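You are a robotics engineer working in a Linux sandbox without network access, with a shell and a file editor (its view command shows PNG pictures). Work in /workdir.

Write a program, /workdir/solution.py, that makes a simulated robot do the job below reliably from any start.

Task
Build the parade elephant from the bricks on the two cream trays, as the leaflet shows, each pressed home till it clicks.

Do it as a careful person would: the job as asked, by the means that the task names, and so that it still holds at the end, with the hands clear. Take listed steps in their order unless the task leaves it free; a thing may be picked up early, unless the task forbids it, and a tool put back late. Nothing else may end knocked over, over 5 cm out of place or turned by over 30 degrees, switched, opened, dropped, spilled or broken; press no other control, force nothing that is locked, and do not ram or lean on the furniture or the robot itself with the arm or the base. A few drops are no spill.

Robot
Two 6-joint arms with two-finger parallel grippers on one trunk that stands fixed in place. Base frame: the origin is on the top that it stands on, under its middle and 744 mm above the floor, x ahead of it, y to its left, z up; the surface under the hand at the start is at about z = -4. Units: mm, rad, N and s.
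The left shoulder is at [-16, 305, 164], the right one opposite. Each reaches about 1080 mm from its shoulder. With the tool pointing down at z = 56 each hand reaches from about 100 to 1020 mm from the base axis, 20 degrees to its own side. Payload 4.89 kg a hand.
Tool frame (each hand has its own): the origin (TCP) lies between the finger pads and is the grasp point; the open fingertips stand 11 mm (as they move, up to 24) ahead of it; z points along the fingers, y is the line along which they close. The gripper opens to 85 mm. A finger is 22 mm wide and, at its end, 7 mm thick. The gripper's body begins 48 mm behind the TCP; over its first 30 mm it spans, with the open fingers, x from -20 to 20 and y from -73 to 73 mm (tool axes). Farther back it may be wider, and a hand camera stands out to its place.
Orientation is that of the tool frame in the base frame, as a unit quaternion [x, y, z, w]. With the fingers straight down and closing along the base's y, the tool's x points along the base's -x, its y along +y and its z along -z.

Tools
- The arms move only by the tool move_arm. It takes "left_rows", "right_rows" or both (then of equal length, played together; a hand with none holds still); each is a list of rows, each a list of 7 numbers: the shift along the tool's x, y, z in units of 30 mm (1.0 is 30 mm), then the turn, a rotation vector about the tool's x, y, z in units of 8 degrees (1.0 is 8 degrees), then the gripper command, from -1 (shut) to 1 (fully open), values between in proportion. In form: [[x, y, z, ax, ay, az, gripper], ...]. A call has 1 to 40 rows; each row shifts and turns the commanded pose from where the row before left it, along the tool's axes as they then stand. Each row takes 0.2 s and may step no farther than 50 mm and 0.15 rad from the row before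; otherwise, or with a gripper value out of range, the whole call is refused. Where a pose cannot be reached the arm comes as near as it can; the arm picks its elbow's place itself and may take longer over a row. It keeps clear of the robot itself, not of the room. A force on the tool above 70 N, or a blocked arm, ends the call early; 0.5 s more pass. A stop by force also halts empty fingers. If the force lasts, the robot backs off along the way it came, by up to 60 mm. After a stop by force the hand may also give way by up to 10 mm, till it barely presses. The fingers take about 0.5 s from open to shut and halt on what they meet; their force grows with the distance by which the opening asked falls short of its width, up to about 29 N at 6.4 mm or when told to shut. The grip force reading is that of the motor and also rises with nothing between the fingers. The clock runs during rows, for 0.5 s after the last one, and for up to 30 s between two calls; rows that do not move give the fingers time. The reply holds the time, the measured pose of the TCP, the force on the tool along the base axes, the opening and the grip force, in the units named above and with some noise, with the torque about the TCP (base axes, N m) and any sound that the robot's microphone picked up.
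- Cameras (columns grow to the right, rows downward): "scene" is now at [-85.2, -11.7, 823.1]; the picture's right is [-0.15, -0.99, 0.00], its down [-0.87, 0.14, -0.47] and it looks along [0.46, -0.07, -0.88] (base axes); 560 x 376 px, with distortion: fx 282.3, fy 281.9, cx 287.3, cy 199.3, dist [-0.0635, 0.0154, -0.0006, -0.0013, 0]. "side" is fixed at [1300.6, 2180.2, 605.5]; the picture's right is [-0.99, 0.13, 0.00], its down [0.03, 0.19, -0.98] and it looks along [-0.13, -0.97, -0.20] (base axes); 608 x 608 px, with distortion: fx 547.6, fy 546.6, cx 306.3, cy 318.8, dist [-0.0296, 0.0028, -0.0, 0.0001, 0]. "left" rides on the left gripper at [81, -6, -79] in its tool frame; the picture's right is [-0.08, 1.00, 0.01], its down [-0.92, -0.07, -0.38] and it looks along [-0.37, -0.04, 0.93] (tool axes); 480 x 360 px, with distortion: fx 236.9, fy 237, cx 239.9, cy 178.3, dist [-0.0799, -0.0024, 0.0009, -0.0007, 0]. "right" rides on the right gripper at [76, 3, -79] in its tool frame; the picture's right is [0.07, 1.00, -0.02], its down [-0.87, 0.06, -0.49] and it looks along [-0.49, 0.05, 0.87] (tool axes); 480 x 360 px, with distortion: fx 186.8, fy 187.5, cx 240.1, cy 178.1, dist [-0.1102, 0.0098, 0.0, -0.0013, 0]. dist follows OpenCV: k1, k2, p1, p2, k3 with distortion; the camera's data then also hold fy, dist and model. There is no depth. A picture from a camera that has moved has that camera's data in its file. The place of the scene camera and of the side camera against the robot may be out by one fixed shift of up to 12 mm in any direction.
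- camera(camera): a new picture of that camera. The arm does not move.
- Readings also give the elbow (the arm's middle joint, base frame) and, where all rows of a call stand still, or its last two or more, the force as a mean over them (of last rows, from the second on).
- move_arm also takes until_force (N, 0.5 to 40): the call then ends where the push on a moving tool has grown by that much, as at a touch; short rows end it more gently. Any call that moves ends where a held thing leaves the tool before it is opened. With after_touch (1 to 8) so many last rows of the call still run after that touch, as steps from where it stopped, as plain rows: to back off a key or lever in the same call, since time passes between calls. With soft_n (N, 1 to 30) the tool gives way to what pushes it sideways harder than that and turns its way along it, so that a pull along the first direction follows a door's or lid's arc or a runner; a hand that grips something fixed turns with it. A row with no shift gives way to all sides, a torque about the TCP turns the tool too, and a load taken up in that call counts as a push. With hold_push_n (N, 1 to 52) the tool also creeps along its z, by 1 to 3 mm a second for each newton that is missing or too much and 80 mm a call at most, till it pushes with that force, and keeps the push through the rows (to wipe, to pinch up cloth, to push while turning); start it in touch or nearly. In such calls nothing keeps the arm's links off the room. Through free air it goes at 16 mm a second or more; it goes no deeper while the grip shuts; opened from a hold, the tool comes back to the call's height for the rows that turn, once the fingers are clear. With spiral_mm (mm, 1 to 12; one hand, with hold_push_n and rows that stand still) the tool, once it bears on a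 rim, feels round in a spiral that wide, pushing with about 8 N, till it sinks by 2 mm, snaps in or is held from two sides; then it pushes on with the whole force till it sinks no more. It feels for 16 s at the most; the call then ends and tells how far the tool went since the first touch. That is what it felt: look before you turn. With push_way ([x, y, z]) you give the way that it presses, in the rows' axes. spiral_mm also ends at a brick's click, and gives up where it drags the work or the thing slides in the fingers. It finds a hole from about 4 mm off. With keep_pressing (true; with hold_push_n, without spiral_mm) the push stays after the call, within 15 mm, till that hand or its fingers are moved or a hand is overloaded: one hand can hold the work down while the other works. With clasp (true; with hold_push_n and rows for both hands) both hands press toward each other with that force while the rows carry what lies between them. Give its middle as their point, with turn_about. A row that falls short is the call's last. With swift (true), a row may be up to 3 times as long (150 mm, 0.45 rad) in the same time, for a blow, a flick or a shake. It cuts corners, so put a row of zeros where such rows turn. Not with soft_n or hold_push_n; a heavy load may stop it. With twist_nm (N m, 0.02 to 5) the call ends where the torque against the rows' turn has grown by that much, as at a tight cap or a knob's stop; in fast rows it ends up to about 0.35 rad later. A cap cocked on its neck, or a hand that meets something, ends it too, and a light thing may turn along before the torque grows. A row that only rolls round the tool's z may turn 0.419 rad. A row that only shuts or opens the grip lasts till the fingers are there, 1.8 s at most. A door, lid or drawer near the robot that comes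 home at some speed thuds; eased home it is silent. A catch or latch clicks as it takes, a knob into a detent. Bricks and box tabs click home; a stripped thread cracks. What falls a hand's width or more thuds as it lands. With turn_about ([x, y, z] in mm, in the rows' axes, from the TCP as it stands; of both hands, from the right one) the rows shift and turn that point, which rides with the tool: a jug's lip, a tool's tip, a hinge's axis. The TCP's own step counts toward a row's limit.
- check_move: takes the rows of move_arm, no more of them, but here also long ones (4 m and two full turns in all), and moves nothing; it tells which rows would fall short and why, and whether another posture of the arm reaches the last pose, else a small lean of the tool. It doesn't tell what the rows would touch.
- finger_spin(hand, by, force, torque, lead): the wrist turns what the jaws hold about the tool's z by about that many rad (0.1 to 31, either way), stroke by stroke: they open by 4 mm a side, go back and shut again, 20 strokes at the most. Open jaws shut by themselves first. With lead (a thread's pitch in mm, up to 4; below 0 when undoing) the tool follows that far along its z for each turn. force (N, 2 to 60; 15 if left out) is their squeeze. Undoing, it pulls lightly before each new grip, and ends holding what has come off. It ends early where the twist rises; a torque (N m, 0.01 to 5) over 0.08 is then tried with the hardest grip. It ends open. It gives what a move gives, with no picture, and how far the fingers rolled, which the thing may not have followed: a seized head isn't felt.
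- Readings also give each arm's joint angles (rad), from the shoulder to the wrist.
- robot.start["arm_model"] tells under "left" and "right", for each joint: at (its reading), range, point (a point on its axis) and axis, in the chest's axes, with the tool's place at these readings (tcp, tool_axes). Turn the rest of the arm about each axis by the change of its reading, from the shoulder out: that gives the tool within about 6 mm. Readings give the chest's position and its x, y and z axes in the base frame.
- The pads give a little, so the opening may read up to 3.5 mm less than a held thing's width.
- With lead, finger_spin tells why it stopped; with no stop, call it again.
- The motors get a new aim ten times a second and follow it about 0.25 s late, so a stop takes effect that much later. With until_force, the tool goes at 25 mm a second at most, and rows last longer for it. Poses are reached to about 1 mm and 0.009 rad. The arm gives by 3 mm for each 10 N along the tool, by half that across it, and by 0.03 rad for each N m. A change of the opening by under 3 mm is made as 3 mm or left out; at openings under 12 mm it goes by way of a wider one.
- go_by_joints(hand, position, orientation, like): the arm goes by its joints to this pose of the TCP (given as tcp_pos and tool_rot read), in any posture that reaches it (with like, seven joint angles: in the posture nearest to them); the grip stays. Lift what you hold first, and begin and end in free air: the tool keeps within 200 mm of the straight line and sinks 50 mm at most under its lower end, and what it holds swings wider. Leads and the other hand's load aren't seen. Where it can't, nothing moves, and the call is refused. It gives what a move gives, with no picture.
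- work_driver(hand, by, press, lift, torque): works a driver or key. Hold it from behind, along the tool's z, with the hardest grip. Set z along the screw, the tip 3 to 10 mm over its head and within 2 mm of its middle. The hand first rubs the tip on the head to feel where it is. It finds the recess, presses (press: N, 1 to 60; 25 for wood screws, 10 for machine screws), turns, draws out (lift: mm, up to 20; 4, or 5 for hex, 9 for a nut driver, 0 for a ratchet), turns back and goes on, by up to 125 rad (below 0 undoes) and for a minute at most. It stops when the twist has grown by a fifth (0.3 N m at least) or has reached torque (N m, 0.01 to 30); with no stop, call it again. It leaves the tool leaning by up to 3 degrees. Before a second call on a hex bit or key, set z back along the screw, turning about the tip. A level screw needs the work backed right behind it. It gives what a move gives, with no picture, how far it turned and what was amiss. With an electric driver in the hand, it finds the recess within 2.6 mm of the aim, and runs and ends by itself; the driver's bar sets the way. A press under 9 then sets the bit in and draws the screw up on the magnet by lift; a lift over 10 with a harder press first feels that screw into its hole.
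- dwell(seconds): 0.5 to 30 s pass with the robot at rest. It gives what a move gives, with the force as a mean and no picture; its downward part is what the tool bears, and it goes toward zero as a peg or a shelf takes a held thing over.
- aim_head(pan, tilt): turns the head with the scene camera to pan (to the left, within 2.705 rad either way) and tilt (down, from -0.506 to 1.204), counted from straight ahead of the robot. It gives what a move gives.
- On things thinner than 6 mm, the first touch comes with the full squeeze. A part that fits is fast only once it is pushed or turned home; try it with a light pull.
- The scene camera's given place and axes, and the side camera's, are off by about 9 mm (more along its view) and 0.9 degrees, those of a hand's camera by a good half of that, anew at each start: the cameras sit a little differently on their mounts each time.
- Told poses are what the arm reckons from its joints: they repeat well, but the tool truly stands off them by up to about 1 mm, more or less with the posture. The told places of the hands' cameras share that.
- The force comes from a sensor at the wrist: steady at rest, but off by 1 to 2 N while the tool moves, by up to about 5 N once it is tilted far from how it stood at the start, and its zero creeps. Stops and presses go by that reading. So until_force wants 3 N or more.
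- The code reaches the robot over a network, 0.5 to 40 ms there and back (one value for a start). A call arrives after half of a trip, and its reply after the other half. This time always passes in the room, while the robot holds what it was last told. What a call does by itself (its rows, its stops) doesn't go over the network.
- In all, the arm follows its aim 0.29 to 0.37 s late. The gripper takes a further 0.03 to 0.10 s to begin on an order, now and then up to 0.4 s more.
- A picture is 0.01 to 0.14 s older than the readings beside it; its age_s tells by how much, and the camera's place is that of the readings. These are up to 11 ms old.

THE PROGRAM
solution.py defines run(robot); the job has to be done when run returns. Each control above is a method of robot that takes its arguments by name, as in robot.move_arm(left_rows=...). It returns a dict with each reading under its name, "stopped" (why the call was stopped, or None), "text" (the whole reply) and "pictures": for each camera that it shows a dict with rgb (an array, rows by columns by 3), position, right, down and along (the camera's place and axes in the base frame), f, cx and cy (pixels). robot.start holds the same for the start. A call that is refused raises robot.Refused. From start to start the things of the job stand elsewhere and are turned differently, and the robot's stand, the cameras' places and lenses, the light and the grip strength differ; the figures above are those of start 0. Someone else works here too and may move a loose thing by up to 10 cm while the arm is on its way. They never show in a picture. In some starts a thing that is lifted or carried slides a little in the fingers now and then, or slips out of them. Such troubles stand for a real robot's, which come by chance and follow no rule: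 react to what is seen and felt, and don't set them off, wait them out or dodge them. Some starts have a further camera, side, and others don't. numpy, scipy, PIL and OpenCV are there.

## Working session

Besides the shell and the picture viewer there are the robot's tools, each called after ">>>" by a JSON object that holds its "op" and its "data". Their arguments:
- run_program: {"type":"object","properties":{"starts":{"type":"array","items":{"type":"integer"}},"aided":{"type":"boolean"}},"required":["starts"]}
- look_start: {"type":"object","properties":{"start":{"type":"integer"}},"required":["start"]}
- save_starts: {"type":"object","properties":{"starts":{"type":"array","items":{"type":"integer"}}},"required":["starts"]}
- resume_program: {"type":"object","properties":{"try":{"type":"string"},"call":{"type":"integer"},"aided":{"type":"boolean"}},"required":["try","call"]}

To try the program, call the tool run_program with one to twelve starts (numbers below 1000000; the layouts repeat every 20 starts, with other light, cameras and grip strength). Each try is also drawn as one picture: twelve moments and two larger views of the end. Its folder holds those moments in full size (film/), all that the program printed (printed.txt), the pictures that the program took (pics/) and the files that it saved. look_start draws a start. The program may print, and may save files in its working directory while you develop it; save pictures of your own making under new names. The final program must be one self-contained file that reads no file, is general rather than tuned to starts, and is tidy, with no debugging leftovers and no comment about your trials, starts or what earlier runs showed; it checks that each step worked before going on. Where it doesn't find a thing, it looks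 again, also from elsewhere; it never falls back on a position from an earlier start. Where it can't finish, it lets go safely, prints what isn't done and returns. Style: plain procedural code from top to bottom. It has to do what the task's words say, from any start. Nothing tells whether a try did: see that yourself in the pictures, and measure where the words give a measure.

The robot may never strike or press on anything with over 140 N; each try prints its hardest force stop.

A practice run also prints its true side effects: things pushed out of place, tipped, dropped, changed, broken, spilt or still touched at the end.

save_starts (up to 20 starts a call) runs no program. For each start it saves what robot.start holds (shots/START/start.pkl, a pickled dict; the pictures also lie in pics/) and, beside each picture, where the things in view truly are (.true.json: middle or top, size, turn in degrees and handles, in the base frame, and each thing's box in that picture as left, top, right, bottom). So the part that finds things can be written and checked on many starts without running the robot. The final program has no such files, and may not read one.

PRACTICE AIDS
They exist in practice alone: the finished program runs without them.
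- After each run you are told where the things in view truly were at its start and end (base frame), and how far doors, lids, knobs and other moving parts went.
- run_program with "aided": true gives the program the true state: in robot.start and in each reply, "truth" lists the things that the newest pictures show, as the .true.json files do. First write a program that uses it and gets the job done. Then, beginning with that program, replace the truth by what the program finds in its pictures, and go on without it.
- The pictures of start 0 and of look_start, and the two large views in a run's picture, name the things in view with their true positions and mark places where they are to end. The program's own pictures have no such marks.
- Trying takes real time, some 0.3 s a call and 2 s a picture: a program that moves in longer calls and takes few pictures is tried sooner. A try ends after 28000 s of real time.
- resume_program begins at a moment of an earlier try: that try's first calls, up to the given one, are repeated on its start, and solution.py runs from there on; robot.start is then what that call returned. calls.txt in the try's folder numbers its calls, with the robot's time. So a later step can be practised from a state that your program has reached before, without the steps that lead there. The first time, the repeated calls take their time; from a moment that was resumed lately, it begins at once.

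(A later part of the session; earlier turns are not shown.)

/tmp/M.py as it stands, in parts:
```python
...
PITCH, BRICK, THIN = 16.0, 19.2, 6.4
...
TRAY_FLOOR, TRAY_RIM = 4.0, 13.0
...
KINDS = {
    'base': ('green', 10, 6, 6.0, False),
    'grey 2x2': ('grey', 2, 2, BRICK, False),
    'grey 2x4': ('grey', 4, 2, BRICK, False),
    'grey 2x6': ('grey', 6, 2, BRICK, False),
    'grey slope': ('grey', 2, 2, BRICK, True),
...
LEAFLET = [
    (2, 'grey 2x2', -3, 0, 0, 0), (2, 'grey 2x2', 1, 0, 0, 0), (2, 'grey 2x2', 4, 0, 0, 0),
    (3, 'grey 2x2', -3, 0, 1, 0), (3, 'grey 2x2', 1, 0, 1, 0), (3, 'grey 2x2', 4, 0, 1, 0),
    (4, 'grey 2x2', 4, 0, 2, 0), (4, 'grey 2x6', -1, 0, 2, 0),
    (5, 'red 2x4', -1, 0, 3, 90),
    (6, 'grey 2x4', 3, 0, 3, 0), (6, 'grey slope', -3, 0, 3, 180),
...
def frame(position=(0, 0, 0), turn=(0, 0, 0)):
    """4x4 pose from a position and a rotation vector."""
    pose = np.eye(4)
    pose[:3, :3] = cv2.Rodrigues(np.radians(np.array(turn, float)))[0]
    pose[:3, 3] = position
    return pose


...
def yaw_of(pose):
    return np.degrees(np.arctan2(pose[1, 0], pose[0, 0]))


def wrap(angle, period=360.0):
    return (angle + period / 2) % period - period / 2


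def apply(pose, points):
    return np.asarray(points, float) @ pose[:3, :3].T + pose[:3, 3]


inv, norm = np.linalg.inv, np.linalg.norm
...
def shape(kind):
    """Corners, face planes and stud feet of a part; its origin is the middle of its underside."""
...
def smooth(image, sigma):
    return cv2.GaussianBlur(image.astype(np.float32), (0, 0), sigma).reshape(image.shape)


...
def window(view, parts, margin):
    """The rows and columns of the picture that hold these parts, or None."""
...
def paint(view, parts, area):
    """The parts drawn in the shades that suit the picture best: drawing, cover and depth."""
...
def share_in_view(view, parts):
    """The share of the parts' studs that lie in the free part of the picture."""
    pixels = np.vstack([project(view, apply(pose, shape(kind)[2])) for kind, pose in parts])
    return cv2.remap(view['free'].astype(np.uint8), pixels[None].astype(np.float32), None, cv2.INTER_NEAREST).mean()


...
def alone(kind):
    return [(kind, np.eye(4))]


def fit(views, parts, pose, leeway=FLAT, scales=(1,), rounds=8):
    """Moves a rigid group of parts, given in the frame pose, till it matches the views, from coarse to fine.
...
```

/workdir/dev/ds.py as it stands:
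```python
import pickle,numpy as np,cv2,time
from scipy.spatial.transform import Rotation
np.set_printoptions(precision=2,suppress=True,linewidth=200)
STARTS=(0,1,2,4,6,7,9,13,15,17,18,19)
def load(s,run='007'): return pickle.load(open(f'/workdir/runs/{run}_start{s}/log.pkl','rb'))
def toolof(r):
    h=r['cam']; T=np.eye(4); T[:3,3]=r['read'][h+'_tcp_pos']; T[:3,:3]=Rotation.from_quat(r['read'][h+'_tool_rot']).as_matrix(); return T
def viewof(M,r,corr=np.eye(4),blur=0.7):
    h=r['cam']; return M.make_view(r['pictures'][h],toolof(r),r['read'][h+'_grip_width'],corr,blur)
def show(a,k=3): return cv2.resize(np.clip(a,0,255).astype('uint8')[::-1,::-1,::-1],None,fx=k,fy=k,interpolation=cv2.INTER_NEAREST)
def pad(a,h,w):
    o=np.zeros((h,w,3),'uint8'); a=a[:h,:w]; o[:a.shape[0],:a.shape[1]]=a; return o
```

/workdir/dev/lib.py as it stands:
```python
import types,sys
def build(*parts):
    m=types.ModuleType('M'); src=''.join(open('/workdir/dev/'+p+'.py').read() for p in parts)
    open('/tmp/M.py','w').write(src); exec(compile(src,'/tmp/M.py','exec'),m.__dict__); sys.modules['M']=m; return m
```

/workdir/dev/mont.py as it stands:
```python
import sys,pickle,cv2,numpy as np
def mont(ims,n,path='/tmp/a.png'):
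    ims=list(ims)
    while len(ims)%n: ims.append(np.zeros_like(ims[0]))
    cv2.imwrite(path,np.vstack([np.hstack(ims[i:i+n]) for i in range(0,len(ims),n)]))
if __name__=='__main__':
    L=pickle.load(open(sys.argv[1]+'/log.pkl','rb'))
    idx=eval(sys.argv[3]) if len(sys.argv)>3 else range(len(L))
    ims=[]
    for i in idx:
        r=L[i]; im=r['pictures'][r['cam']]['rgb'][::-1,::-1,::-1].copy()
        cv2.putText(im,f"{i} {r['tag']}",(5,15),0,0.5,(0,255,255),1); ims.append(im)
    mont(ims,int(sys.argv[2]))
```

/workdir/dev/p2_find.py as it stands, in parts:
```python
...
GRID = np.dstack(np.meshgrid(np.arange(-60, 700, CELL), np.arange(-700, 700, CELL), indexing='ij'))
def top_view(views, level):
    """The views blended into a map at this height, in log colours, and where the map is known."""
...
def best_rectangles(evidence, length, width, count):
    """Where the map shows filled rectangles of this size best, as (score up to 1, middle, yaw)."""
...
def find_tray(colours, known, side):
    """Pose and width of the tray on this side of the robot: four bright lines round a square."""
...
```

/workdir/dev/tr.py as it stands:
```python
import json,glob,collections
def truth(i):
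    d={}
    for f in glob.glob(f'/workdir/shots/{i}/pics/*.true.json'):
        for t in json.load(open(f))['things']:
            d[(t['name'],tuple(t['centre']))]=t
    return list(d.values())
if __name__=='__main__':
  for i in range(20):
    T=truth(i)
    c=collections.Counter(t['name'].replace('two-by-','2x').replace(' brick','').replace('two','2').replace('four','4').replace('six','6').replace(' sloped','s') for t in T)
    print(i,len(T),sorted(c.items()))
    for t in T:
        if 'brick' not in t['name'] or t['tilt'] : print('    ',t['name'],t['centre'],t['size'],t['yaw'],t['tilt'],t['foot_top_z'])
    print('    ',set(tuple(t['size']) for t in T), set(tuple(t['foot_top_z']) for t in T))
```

View /tmp/a.png

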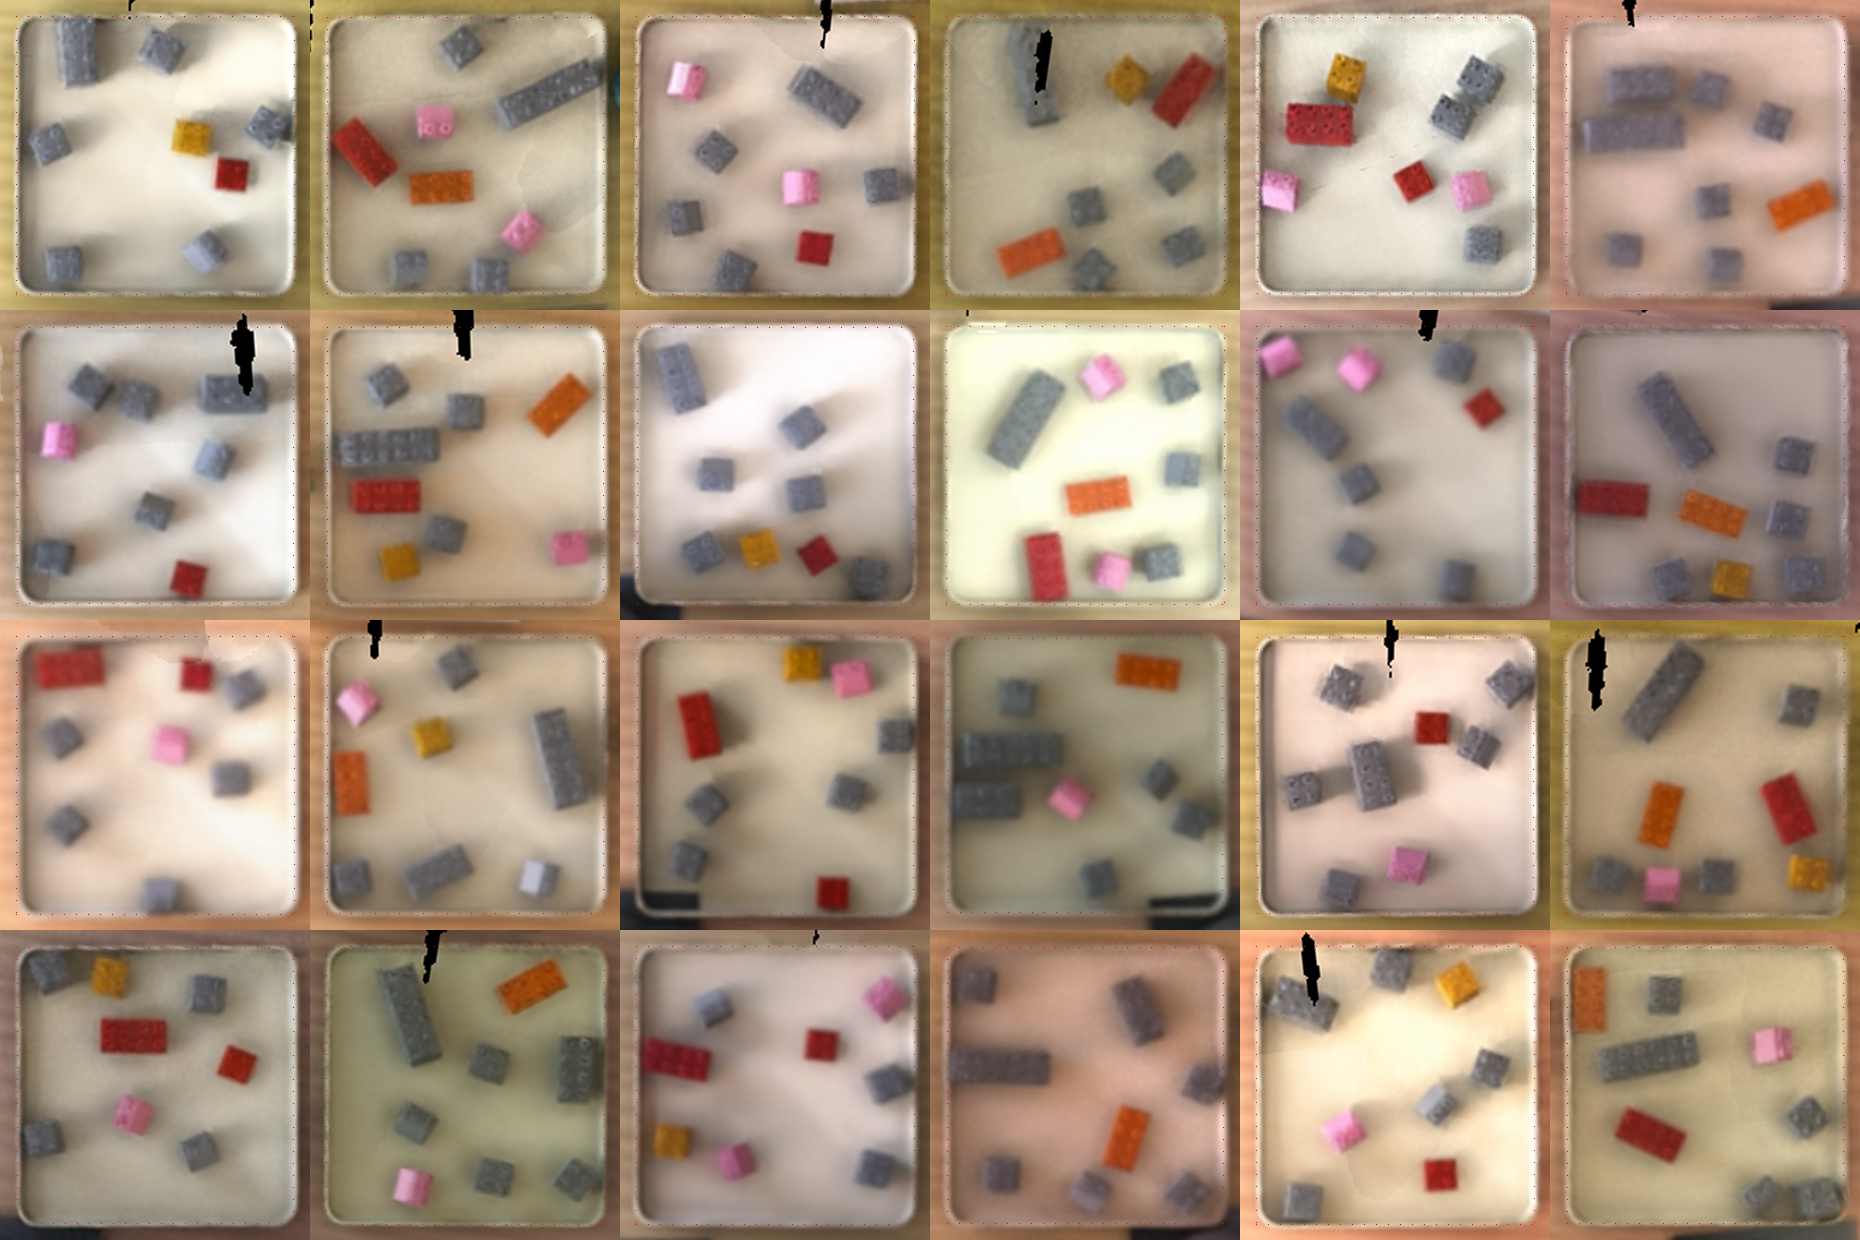

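```bash
cd /workdir/dev
cat >> p2_find.py <<'E'


def tray_depth(tray, points):
    """How far points lie inside the tray's rim."""
    local = (np.asarray(points)[..., :2] - tray['pose'][:2, 3]) @ tray['pose'][:2, :2]
    return tray['width'] / 2 - np.abs(local).max(-1)


def floor_at(scene, spot):
    return scene['table'] + TRAY_FLOOR * any(tray_depth(tray, spot) > 0 for tray in scene['trays'].values())


def colour_evidence(colours, cream):
    """For each brick colour, how surely (0 to 1) each place has it; cream is the tray's colour in this light."""
    change = smooth(colours, 0.6) - cream
    red, blue, light = change[..., 0] - change[..., 1], change[..., 2] - change[..., 1], change.mean(-1)
    hue = (1 - np.exp(blue)) / np.maximum(np.exp(red) - np.exp(blue), 0.01)
    margins = {
        'grey': [blue - red - 0.3 * light - 0.2, 0.13 - red, red + 0.35, light + 1.7],
        'pink': [red - 0.15, blue - 0.1, blue - 0.4 * red, light + 0.7],
        'red': [red - 0.5, 0.15 - hue, 0.4 * red - blue],
        'orange': [red - 0.35, hue - 0.12, 0.5 - hue],
        'yellow': [-blue - 0.45, hue - 0.43, red - 0.1],
    }
    return {colour: np.clip(0.5 + np.min(margin, 0) / 0.12, 0, 1) for colour, margin in margins.items()}


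def look_alikes(kind):
    return [other for other in KINDS if KINDS[other][:3] == KINDS[kind][:3]]


def symmetry(kind):
    """The least turn about the vertical that leaves the part the same."""
    _, nx, ny, _, sloped = KINDS[kind]
    return 360 if sloped else 90 if nx == ny else 180


def identify(views, kind, pose):
    """Which part of this colour and size stands near this pose, and how."""
    fits = [(other, *fit(views, alone(other), pose @ frame(turn=(0, 0, turn)), (4, 4, 0, 0, 0, 20)))
            for other in look_alikes(kind) for turn in range(0, 360, 90 if symmetry(other) == 360 else 360)]
    return dict(zip(('kind', 'pose', 'likeness'), max(fits, key=lambda result: result[2])))


def footprint(part, margin):
    """The map cells under a part."""
    corners = apply(part['pose'], shape(part['kind'])[0])[:, :2]
    edges = ConvexHull(corners).equations
    return (GRID @ edges[:, :2].T + edges[:, 2]).max(-1) < margin


def find_parts(scene, views, evidence, wanted):
    """The loose parts that the views show, of the wanted kinds; the large ones are sought first."""
    parts = []
    groups = {look_alikes(kind)[0] for kind in wanted}
    for kind in sorted(groups, key=lambda kind: (-KINDS[kind][1], kind)):
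        colour, nx, ny = KINDS[kind][:3]
        count = sum(other in look_alikes(kind) for other in wanted)
        found = []
        for score, spot, yaw in best_rectangles(evidence[colour], nx * PITCH + 2, ny * PITCH + 2, count + 2):
            pose = frame((*spot, floor_at(scene, spot)), (0, 0, yaw))
            near = sorted(views, key=lambda view: norm(view['pose'][:3, 3] - pose[:3, 3])
                          - 400 * share_in_view(view, [(kind, pose)]))
            if score > 0.3:
                found.append(dict(identify(near[:2], kind, pose), score=score))
        for part in sorted(found, key=lambda part: -part['likeness'] - part['score'] / 2)[:count]:
            parts.append(part)
            evidence[colour] = evidence[colour] * ~footprint(part, 4)
        scene.setdefault('dbg', []).extend(sorted(found, key=lambda part: -part['likeness'] - part['score'] / 2)[count:])
    return parts
E
cat > t7.py <<'E'
import lib,sys; M=lib.build('p1_model','p2_find')
from M import *
from ds import *
from mont import mont
from tr import truth
cal=pickle.load(open('cal007.pkl','rb'))
def kindof(t):
    n=t['name']; return n.split()[0]+' '+('slope' if 'slop' in n else '2x6' if 'six' in n else '2x4' if 'four' in n else '2x2')
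O=[]
for s in STARTS:
    L=load(s); scene={'trays':{}}; VV=[]; ev={}
    t=time.time()
    for h,side in (('left',1),('right',-1)):
        C,b,P=cal[s,h]; V=[viewof(M,r,C,b) for r in L if r['cam']==h and r['tag']=='survey']; VV+=V
        scene['table']=P[2,3]
        col,kn=top_view(V,P[2,3]+13); T=scene['trays'][h]=find_tray(col,kn,side)
        e=colour_evidence(col,np.median(col[(tray_depth(T,GRID)>10)&kn],0))
        for c in e: ev[c]=ev.get(c,0)+e[c]*kn*(side*(GRID[...,1]-P[1,3])>0)
    parts=find_parts(scene,VV,dict(ev),[l[1] for l in LEAFLET]); t=time.time()-t
    out=[];errs=[]
    for q in truth(s):
        if 'brick' not in q['name']: continue
        p=min(parts,key=lambda p:norm(p['pose'][:2,3]-q['centre'][:2])); d=norm(p['pose'][:2,3]-q['centre'][:2]); a=wrap(yaw_of(p['pose'])-q['yaw'],symmetry(p['kind']))
        if d>2.5 or abs(a)>5 or p['kind']!=kindof(q): out.append(f"{kindof(q)}@{q['centre'][:2]}->{p['kind']} d{d:.1f} a{a:.0f} l{p['likeness']:.2f} s{p['score']:.2f}")
    print(s,len(parts),'%.0fs'%t,'min l %.2f s %.2f'%(min(p['likeness'] for p in parts),min(p['score'] for p in parts)),out,'| rejected',[(p['kind'],p['pose'][:2,3].round().tolist(),round(float(p['likeness']),2),round(float(p['score']),2)) for p in scene['dbg'] if p['likeness']+p['score']/2>0.8])
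    im=sum(ev[c][...,None]*np.array(k) for c,k in dict(grey=(160,160,160),pink=(255,100,255),red=(0,0,255),orange=(0,128,255),yellow=(0,255,255)).items())
    O.append(im[::-1,::-1].clip(0,255).astype('uint8')[30:370,70:670])
mont(O,3)
E
rm /tmp/a.png; python3 t7.py
```

```text
0 17 12s min l 0.67 s 0.68 ['grey 2x2@[223.0, 271.0]->grey 2x2 d118.6 a19 l0.82 s0.80', 'grey 2x2@[203.0, -395.0]->grey 2x2 d3.1 a-2 l0.71 s0.87', 'grey 2x2@[431.0, -382.0]->grey 2x2 d4.7 a2 l0.81 s0.87', 'grey 2x6@[379.0, -464.0]->grey 2x2 d101.0 a12 l0.81 s0.87', 'pink slope@[242.0, -434.0]->pink slope d4.5 a-0 l0.67 s0.87', 'pink slope@[361.0, -352.0]->pink slope d2.9 a-0 l0.77 s0.89'] | rejected [('grey 2x6', [383.0, -463.0], 0.65, 0.84), ('grey 2x6', [390.0, -482.0], 0.48, 0.76), ('grey 2x4', [377.0, -448.0], 0.64, 0.8), ('grey 2x4', [105.0, 474.0], 0.43, 0.74), ('orange plate', [298.0, -332.0], 0.6, 0.44), ('grey 2x2', [370.0, -433.0], 0.77, 0.72), ('grey 2x2', [222.0, 271.0], 0.68, 0.85), ('red plate', [587.0, -294.0], 0.55, 0.57), ('yellow 2x2', [296.0, -364.0], 0.69, 0.33)]
1 17 10s min l 0.76 s 0.51 ['grey 2x2@[231.0, 267.0]->grey slope d71.1 a-57 l0.85 s0.76', 'grey 2x2@[297.0, -304.0]->grey slope d0.5 a89 l0.76 s0.87', 'grey 2x6@[479.0, -218.0]->grey 2x2 d31.9 a-1 l0.80 s0.75', 'pink slope@[414.0, 336.0]->pink slope d2.7 a-178 l0.76 s0.51', 'yellow 2x2@[487.0, -310.0]->yellow 2x2 d3.0 a1 l0.85 s0.90'] | rejected [('grey 2x6', [478.0, -220.0], 0.72, 0.75), ('grey 2x6', [112.0, 493.0], 0.57, 0.72), ('grey 2x4', [464.0, -226.0], 0.77, 0.7), ('grey 2x4', [451.0, 700.0], 0.52, 0.82), ('orange plate', [617.0, -108.0], 0.72, 0.57), ('orange plate', [314.0, -258.0], 0.66, 0.48), ('grey 2x2', [229.0, 266.0], 0.68, 0.91), ('grey slope', [473.0, 701.0], 0.59, 0.69), ('red plate', [622.0, -146.0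], 0.71, 0.57), ('yellow 2x2', [292.0, 73.0], 0.77, 0.41), ('yellow 2x2', [68.0, 301.0], 0.61, 0.46)]
2 17 12s min l 0.69 s 0.75 ['grey 2x2@[341.0, -343.0]->grey slope d0.7 a1 l0.88 s0.79', 'grey 2x2@[454.0, 180.0]->grey slope d1.4 a90 l0.80 s0.81', 'grey 2x6@[344.0, -204.0]->grey 2x6 d2.6 a-0 l0.78 s0.84', 'grey slope@[204.0, -281.0]->grey slope d2.8 a1 l0.88 s0.84'] | rejected [('grey 2x6', [471.0, 156.0], 0.47, 0.75), ('grey 2x4', [465.0, 165.0], 0.65, 0.8), ('orange plate', [609.0, -108.0], 0.77, 0.55), ('grey slope', [461.0, 702.0], 0.83, 0.63), ('grey slope', [615.0, -70.0], 0.5, 0.65), ('pink slope', [611.0, -143.0], 0.84, 0.45), ('pink slope', [583.0, -136.0], 0.88, 0.35), ('red plate', [602.0, -143.0], 0.71, 0.5), ('yellow 2x2', [251.0, -350.0], 0.8, 0.31)]
4 17 11s min l 0.77 s 0.72 ['grey slope@[346.0, 301.0]->red plate d77.4 a6 l0.92 s0.75'] | rejected [('grey 2x6', [144.0, 459.0], 0.78, 0.77), ('grey 2x6', [113.0, 490.0], 0.73, 0.74), ('grey 2x4', [144.0, 475.0], 0.87, 0.69), ('orange plate', [593.0, -57.0], 0.67, 0.49), ('red 2x4', [319.0, -146.0], 0.61, 0.52), ('red 2x4', [318.0, -99.0], 0.59, 0.52), ('grey slope', [588.0, 61.0], 0.67, 0.57), ('pink slope', [599.0, -96.0], 0.83, 0.4), ('red plate', [588.0, -96.0], 0.73, 0.4), ('yellow 2x2', [396.0, -291.0], 0.8, 0.34), ('yellow 2x2', [413.0, -313.0], 0.77, 0.32)]
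6 17 11s min l 0.63 s 0.74 ['grey 2x2@[166.0, 135.0]->grey slope d0.8 a94 l0.63 s0.91', 'grey 2x2@[407.0, -388.0]->grey 2x2 d3.6 a2 l0.90 s0.87', 'pink slope@[408.0, -312.0]->pink slope d2.7 a-1 l0.86 s0.87', 'grey slope@[321.0, -396.0]->grey slope d2.7 a0 l0.89 s0.89'] | rejected [('grey 2x6', [143.0, 457.0], 0.8, 0.75), ('grey 2x6', [112.0, 489.0], 0.73, 0.73), ('grey 2x4', [144.0, 473.0], 0.86, 0.69), ('orange plate', [287.0, -293.0], 0.6, 0.45), ('red 2x4', [197.0, -269.0], 0.66, 0.52), ('grey slope', [640.0, 92.0], 0.63, 0.63), ('pink slope', [538.0, -134.0], 0.68, 0.34)]
7 17 10s min l 0.68 s 0.64 ['grey 2x2@[212.0, -291.0]->grey slope d0.9 a179 l0.68 s0.91', 'grey 2x2@[239.0, -420.0]->grey 2x2 d55.6 a-17 l0.78 s0.89', 'grey 2x2@[352.0, -390.0]->grey slope d3.9 a-179 l0.83 s0.87', 'grey 2x6@[366.0, -269.0]->grey 2x2 d30.5 a2 l0.69 s0.74', 'red 2x4@[280.0, -221.0]->red 2x4 d3.6 a-1 l0.68 s0.85'] | rejected [('grey 2x6', [111.0, 489.0], 0.9, 0.72), ('grey 2x6', [367.0, -271.0], 0.73, 0.9), ('grey 2x4', [379.0, -261.0], 0.74, 0.84), ('grey 2x4', [357.0, -280.0], 0.66, 0.84), ('orange plate', [279.0, -343.0], 0.6, 0.45), ('red 2x4', [284.0, -238.0], 0.57, 0.53), ('grey slope', [238.0, -420.0], 0.58, 0.87), ('grey slope', [390.0, -249.0], 0.64, 0.75), ('pink slope', [688.0, -119.0], 0.51, 0.72), ('yellow 2x2', [280.0, -335.0], 0.75, 0.33)]
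9 17 10s min l 0.70 s 0.63 ['grey 2x2@[377.0, 359.0]->grey slope d3.1 a-90 l0.92 s0.81', 'grey 2x2@[238.0, -170.0]->grey slope d11.2 a-8 l0.70 s0.92', 'grey 2x2@[290.0, 362.0]->grey slope d2.1 a92 l0.89 s0.85', 'red 2x4@[443.0, 345.0]->red 2x4 d4.2 a1 l0.81 s0.92'] | rejected [('grey 2x6', [143.0, 372.0], 0.95, 0.72), ('grey 2x6', [478.0, 705.0], 0.38, 0.86), ('grey 2x4', [495.0, 706.0], 0.58, 0.79), ('grey 2x4', [458.0, 688.0], 0.57, 0.75), ('orange plate', [545.0, -241.0], 0.68, 0.56), ('orange plate', [355.0, -165.0], 0.59, 0.54), ('red 2x4', [447.0, 329.0], 0.67, 0.54), ('red 2x4', [444.0, 368.0], 0.66, 0.52), ('grey slope', [546.0, -135.0], 0.81, 0.63), ('grey slope', [494.0, 705.0], 0.75, 0.64), ('red plate', [544.0, -278.0], 0.74, 0.61)]
13 17 11s min l 0.70 s 0.75 ['grey 2x6@[317.0, -199.0]->grey 2x4 d16.2 a-1 l0.79 s0.76', 'grey 2x4@[267.0, -170.0]->grey 2x4 d66.4 a1 l0.79 s0.76'] | rejected [('grey 2x6', [316.0, -191.0], 0.61, 0.82), ('grey 2x4', [269.0, -166.0], 0.71, 0.8), ('orange plate', [519.0, -155.0], 0.67, 0.5), ('orange plate', [392.0, -317.0], 0.65, 0.47), ('grey slope', [40.0, 701.0], 0.81, 0.68), ('grey slope', [1.0, 702.0], 0.62, 0.68)]
15 17 11s min l 0.74 s 0.66 ['grey 2x2@[456.0, 103.0]->grey 2x2 d3.6 a-2 l0.83 s0.87', 'grey 2x2@[286.0, -244.0]->grey 2x2 d2.5 a-1 l0.77 s0.89', 'grey 2x2@[449.0, 271.0]->grey slope d4.4 a-176 l0.79 s0.81', 'grey 2x2@[465.0, -422.0]->grey slope d2.6 a-179 l0.79 s0.93', 'grey 2x6@[469.0, -287.0]->orange plate d118.1 a20 l0.89 s0.66'] | rejected [('grey 2x6', [143.0, 457.0], 0.9, 0.72), ('grey 2x6', [472.0, -288.0], 0.74, 0.95), ('grey 2x4', [459.0, -279.0], 0.76, 0.86), ('grey 2x4', [485.0, -297.0], 0.68, 0.86), ('red 2x4', [346.0, -426.0], 0.64, 0.56), ('grey 2x2', [594.0, -88.0], 0.75, 0.76), ('grey slope', [499.0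, -304.0], 0.72, 0.76), ('yellow 2x2', [336.0, -289.0], 0.86, 0.53), ('yellow 2x2', [363.0, -295.0], 0.83, 0.51)]
17 17 10s min l 0.62 s 0.60 ['grey 2x2@[246.0, 391.0]->grey 2x2 d6.0 a-8 l0.62 s0.93', 'grey 2x2@[411.0, 408.0]->grey slope d0.9 a-90 l0.76 s0.89', 'grey 2x2@[51.0, 168.0]->grey slope d214.2 a-143 l0.81 s0.76'] | rejected [('grey 2x6', [13.0, -159.0], 0.5, 0.81), ('grey 2x6', [-3.0, -143.0], 0.51, 0.75), ('grey 2x4', [7.0, -150.0], 0.58, 0.77), ('grey 2x4', [24.0, -168.0], 0.55, 0.76), ('orange plate', [475.0, -305.0], 0.57, 0.47), ('red 2x4', [362.0, 296.0], 0.57, 0.52), ('red 2x4', [357.0, 336.0], 0.55, 0.53), ('grey 2x2', [51.0, 167.0], 0.71, 0.74), ('grey slope', [30.0, -175.0], 0.7, 0.61), ('red plate', [572.0, -199.0], 0.7, 0.6)]
18 17 12s min l 0.80 s 0.65 ['grey 2x2@[315.0, 147.0]->grey 2x2 d4.4 a0 l0.87 s0.80', 'grey 2x2@[388.0, -177.0]->grey 2x2 d98.1 a6 l0.91 s0.75', 'grey 2x6@[306.0, -198.0]->grey 2x2 d31.9 a-0 l0.91 s0.75', 'grey slope@[394.0, 321.0]->grey slope d3.7 a0 l0.92 s0.78'] | rejected [('grey 2x6', [285.0, 706.0], 0.96, 0.85), ('grey 2x6', [306.0, -197.0], 0.8, 0.94), ('grey 2x4', [305.0, -213.0], 0.86, 0.84), ('grey 2x4', [307.0, -181.0], 0.72, 0.87), ('orange plate', [519.0, -66.0], 0.59, 0.55), ('red 2x4', [339.0, 338.0], 0.65, 0.51), ('grey slope', [390.0, -176.0], 0.75, 0.9), ('grey slope', [309.0, -161.0], 0.67, 0.77), ('pink slope', [529.0, -105.0], 0.76, 0.33), ('red plate', [507.0, -102.0], 0.66, 0.45)]
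19 17 11s min l 0.64 s 0.67 ['grey 2x2@[187.0, -470.0]->grey slope d51.8 a106 l0.69 s0.78', 'grey 2x2@[264.0, 242.0]->grey slope d4.9 a93 l0.72 s0.92', 'grey 2x4@[459.0, 222.0]->grey 2x2 d97.8 a7 l0.76 s0.92', 'pink slope@[341.0, -439.0]->pink slope d2.7 a-3 l0.79 s0.88'] | rejected [('grey 2x6', [144.0, 459.0], 0.86, 0.72), ('grey 2x4', [145.0, 475.0], 0.86, 0.68), ('grey 2x4', [458.0, 224.0], 0.7, 0.84), ('red 2x4', [254.0, -327.0], 0.56, 0.5), ('grey 2x2', [466.0, 236.0], 0.64, 0.73), ('grey slope', [190.0, -479.0], 0.61, 0.64), ('pink slope', [567.0, -261.0], 0.8, 0.36), ('red plate', [559.0, -262.0], 0.62, 0.54)]
```

View /tmp/a.png

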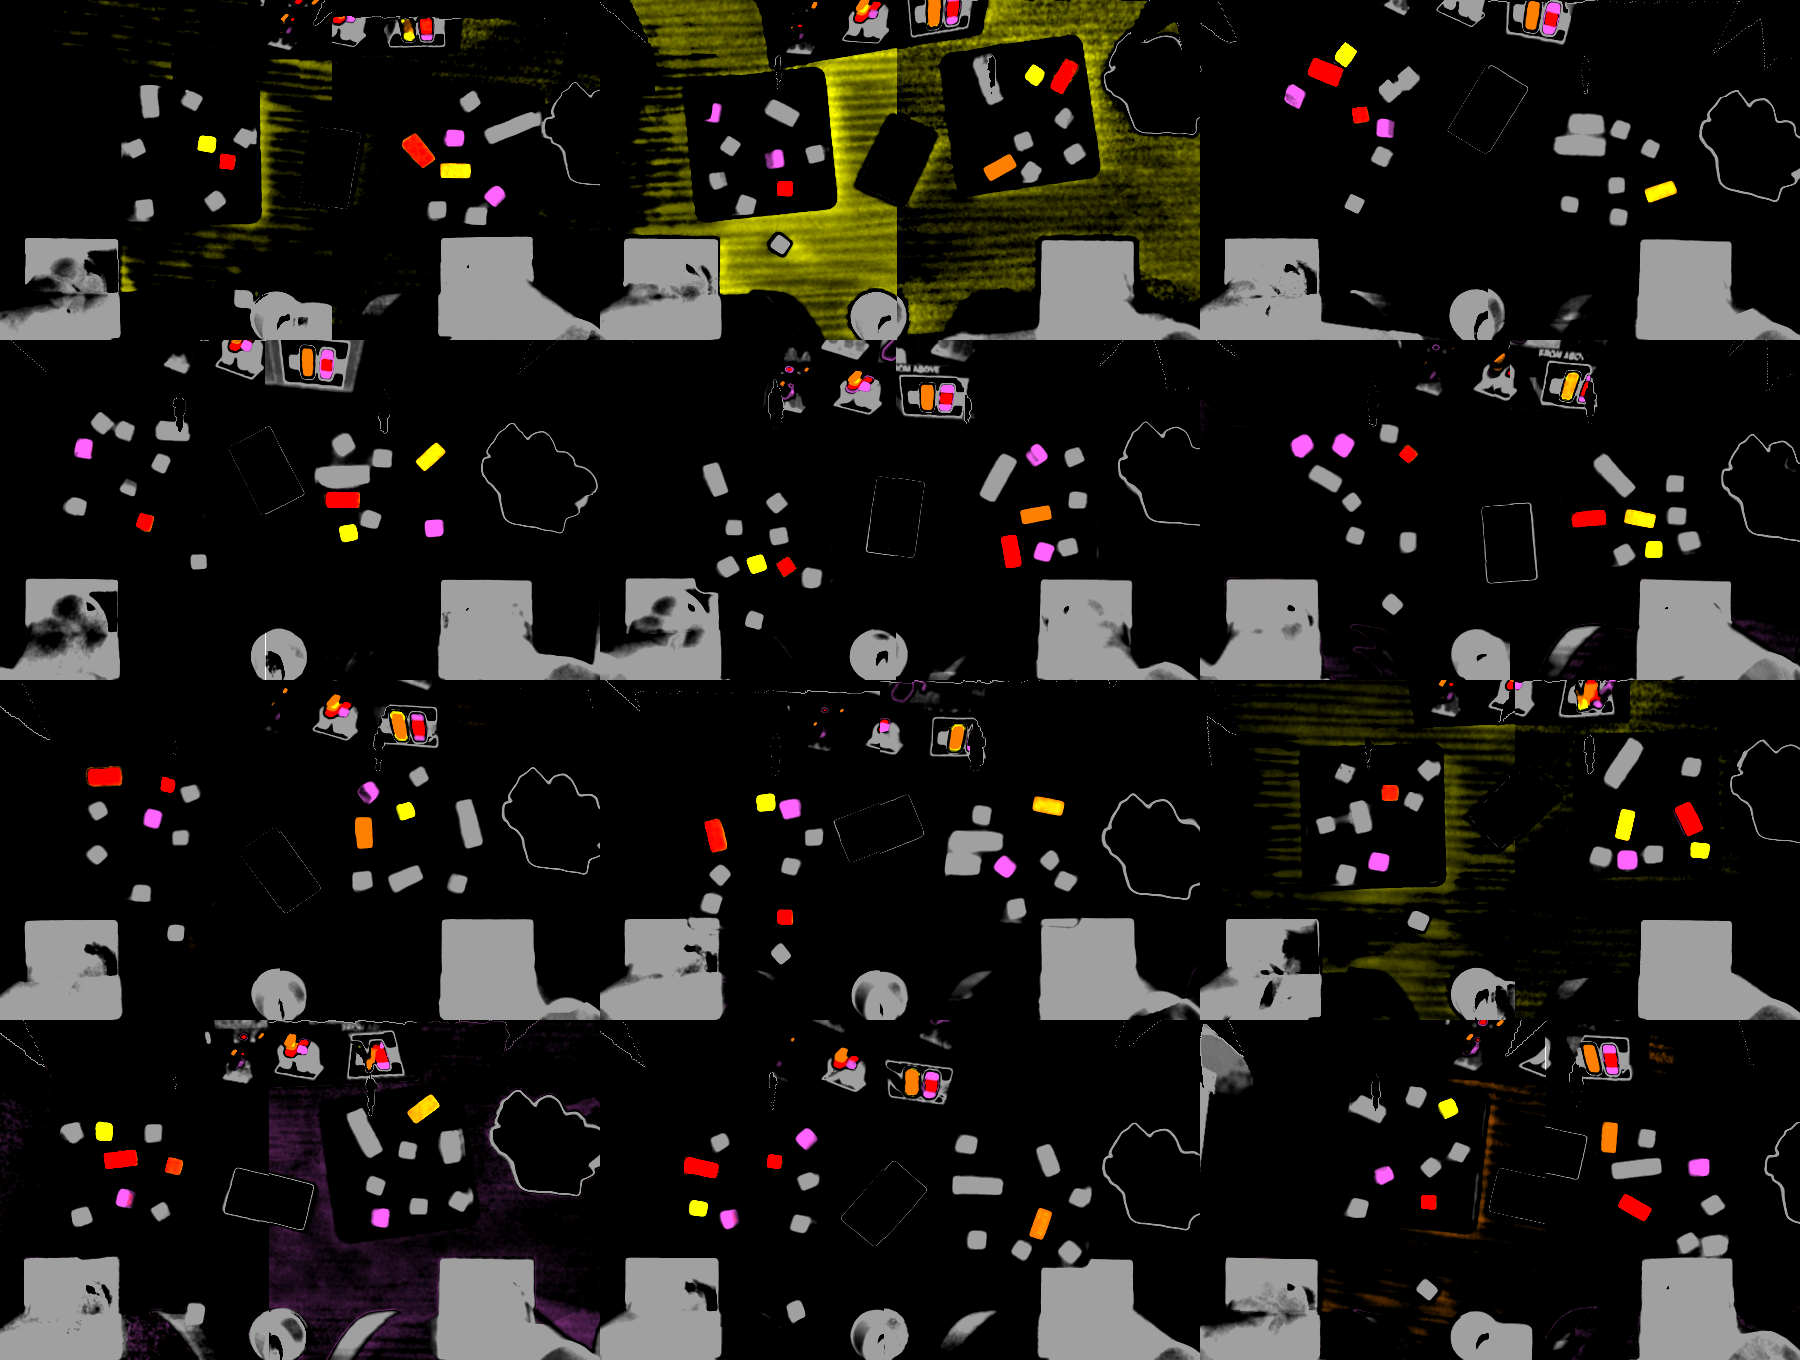

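```bash
cd /workdir/dev && sed -i 's/(4, 4, 0, 0, 0, 20)))/FLAT, (2, 1)))/' p2_find.py && cat >> ds.py <<'E'
def kindof(t):
    n=t['name']; return 'base' if 'base' in n else n.split()[0]+' '+('slope' if 'slop' in n else '2x6' if 'six' in n else '2x4' if 'four' in n else '2x2')
E
cat > t8.py <<'E'
import lib,sys; M=lib.build('p1_model','p2_find')
from M import *
from ds import *
from mont import mont
cal=pickle.load(open('cal007.pkl','rb'))
rng=np.random.default_rng(0); O=[]; R=[]
f0=M.fit; F=[]
def f(*a):
    r=f0(*a); F.append((a[1][0][0],*r)); return r
M.fit=f
for s in STARTS:
    L=load(s)
    for i,r in enumerate(L):
        if r['tag']!='close': continue
        C,b,P=cal[s,r['cam']]; v=viewof(M,r,C,b)
        for q in r['truth']:
            k=kindof(q)
            if k=='base' or norm(v['pose'][:2,3]-q['centre'][:2])>75: continue
            if k=='grey 2x2' and rng.random()<0.3: continue
            T=frame((*q['centre'][:2],P[2,3]+4*(q['foot_top_z'][0]>P[2,3]+2)),(0,0,q['yaw']))
            if share_in_view(v,[(k,T)])<1: continue
            F.clear(); p=identify([v],k,T@frame((*rng.uniform(-4,4,2),0),(0,0,rng.uniform(-8,8))))
            d=norm(p['pose'][:2,3]-T[:2,3]); a=wrap(yaw_of(p['pose'])-q['yaw'],symmetry(k))
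            ok=[x[2] for x in F if x[0]==k and abs(wrap(yaw_of(x[1])-q['yaw'],symmetry(k)))<20]; bad=[x[2] for x in F if x[2] not in ok]
            m=max(ok+[0])-max(bad+[0]); R.append((k,p['likeness'],m,d,a))
            if m<0.05 or d>2 or abs(a)>4 or p['likeness']<0.7:
                print(len(O)//2,s,i,k,p['kind'],'l %.2f m %.2f d %.1f a %.1f h %.0f f %.0f'%(p['likeness'],m,d,a,v['pose'][2,3],v['lens'][0]))
                w=window(v,[(p['kind'],p['pose'])],7); O+=[pad(show(v['rgb'][w]),180,180),pad(show(paint(v,[(p['kind'],p['pose'])],w)[0]),180,180)]
for k in KINDS:
    x=np.array([r[1:] for r in R if r[0]==k])
    if len(x): print(k,len(x),np.median(x,0),x.min(0))
mont(O,10)
E
rm /tmp/a.png; time python3 t8.py
```

```text
0 2 25 grey 2x2 grey slope l 0.64 m -0.17 d 1.5 a 0.0 h 181 f 142
1 4 23 grey 2x6 grey 2x6 l 0.48 m 0.48 d 4.7 a 0.8 h 182 f 148
2 9 9 grey 2x2 grey 2x2 l 0.83 m 0.04 d 0.8 a 0.9 h 170 f 135
grey 2x2 36 [ 0.87  0.16  0.91 -0.17] [ 0.64 -0.17  0.27 -1.18]
grey 2x4 4 [0.86 0.86 0.5  0.1 ] [ 0.83  0.83  0.33 -0.33]
grey 2x6 2 [0.68 0.68 2.66 0.69] [0.48 0.48 0.65 0.64]
grey slope 21 [ 0.88  0.24  0.81 -0.24] [ 0.81  0.14  0.34 -1.42]
pink slope 14 [ 0.89  0.27  0.74 -0.07] [ 0.83  0.1   0.21 -0.83]
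red 2x4 7 [0.88 0.88 0.81 0.02] [ 0.84  0.84  0.37 -1.15]
yellow 2x2 6 [ 0.88  0.88  0.7  -0.53] [ 0.85  0.85  0.24 -1.12]
real	0m34.279s
user	0m33.918s
sys	0m0.218s
```

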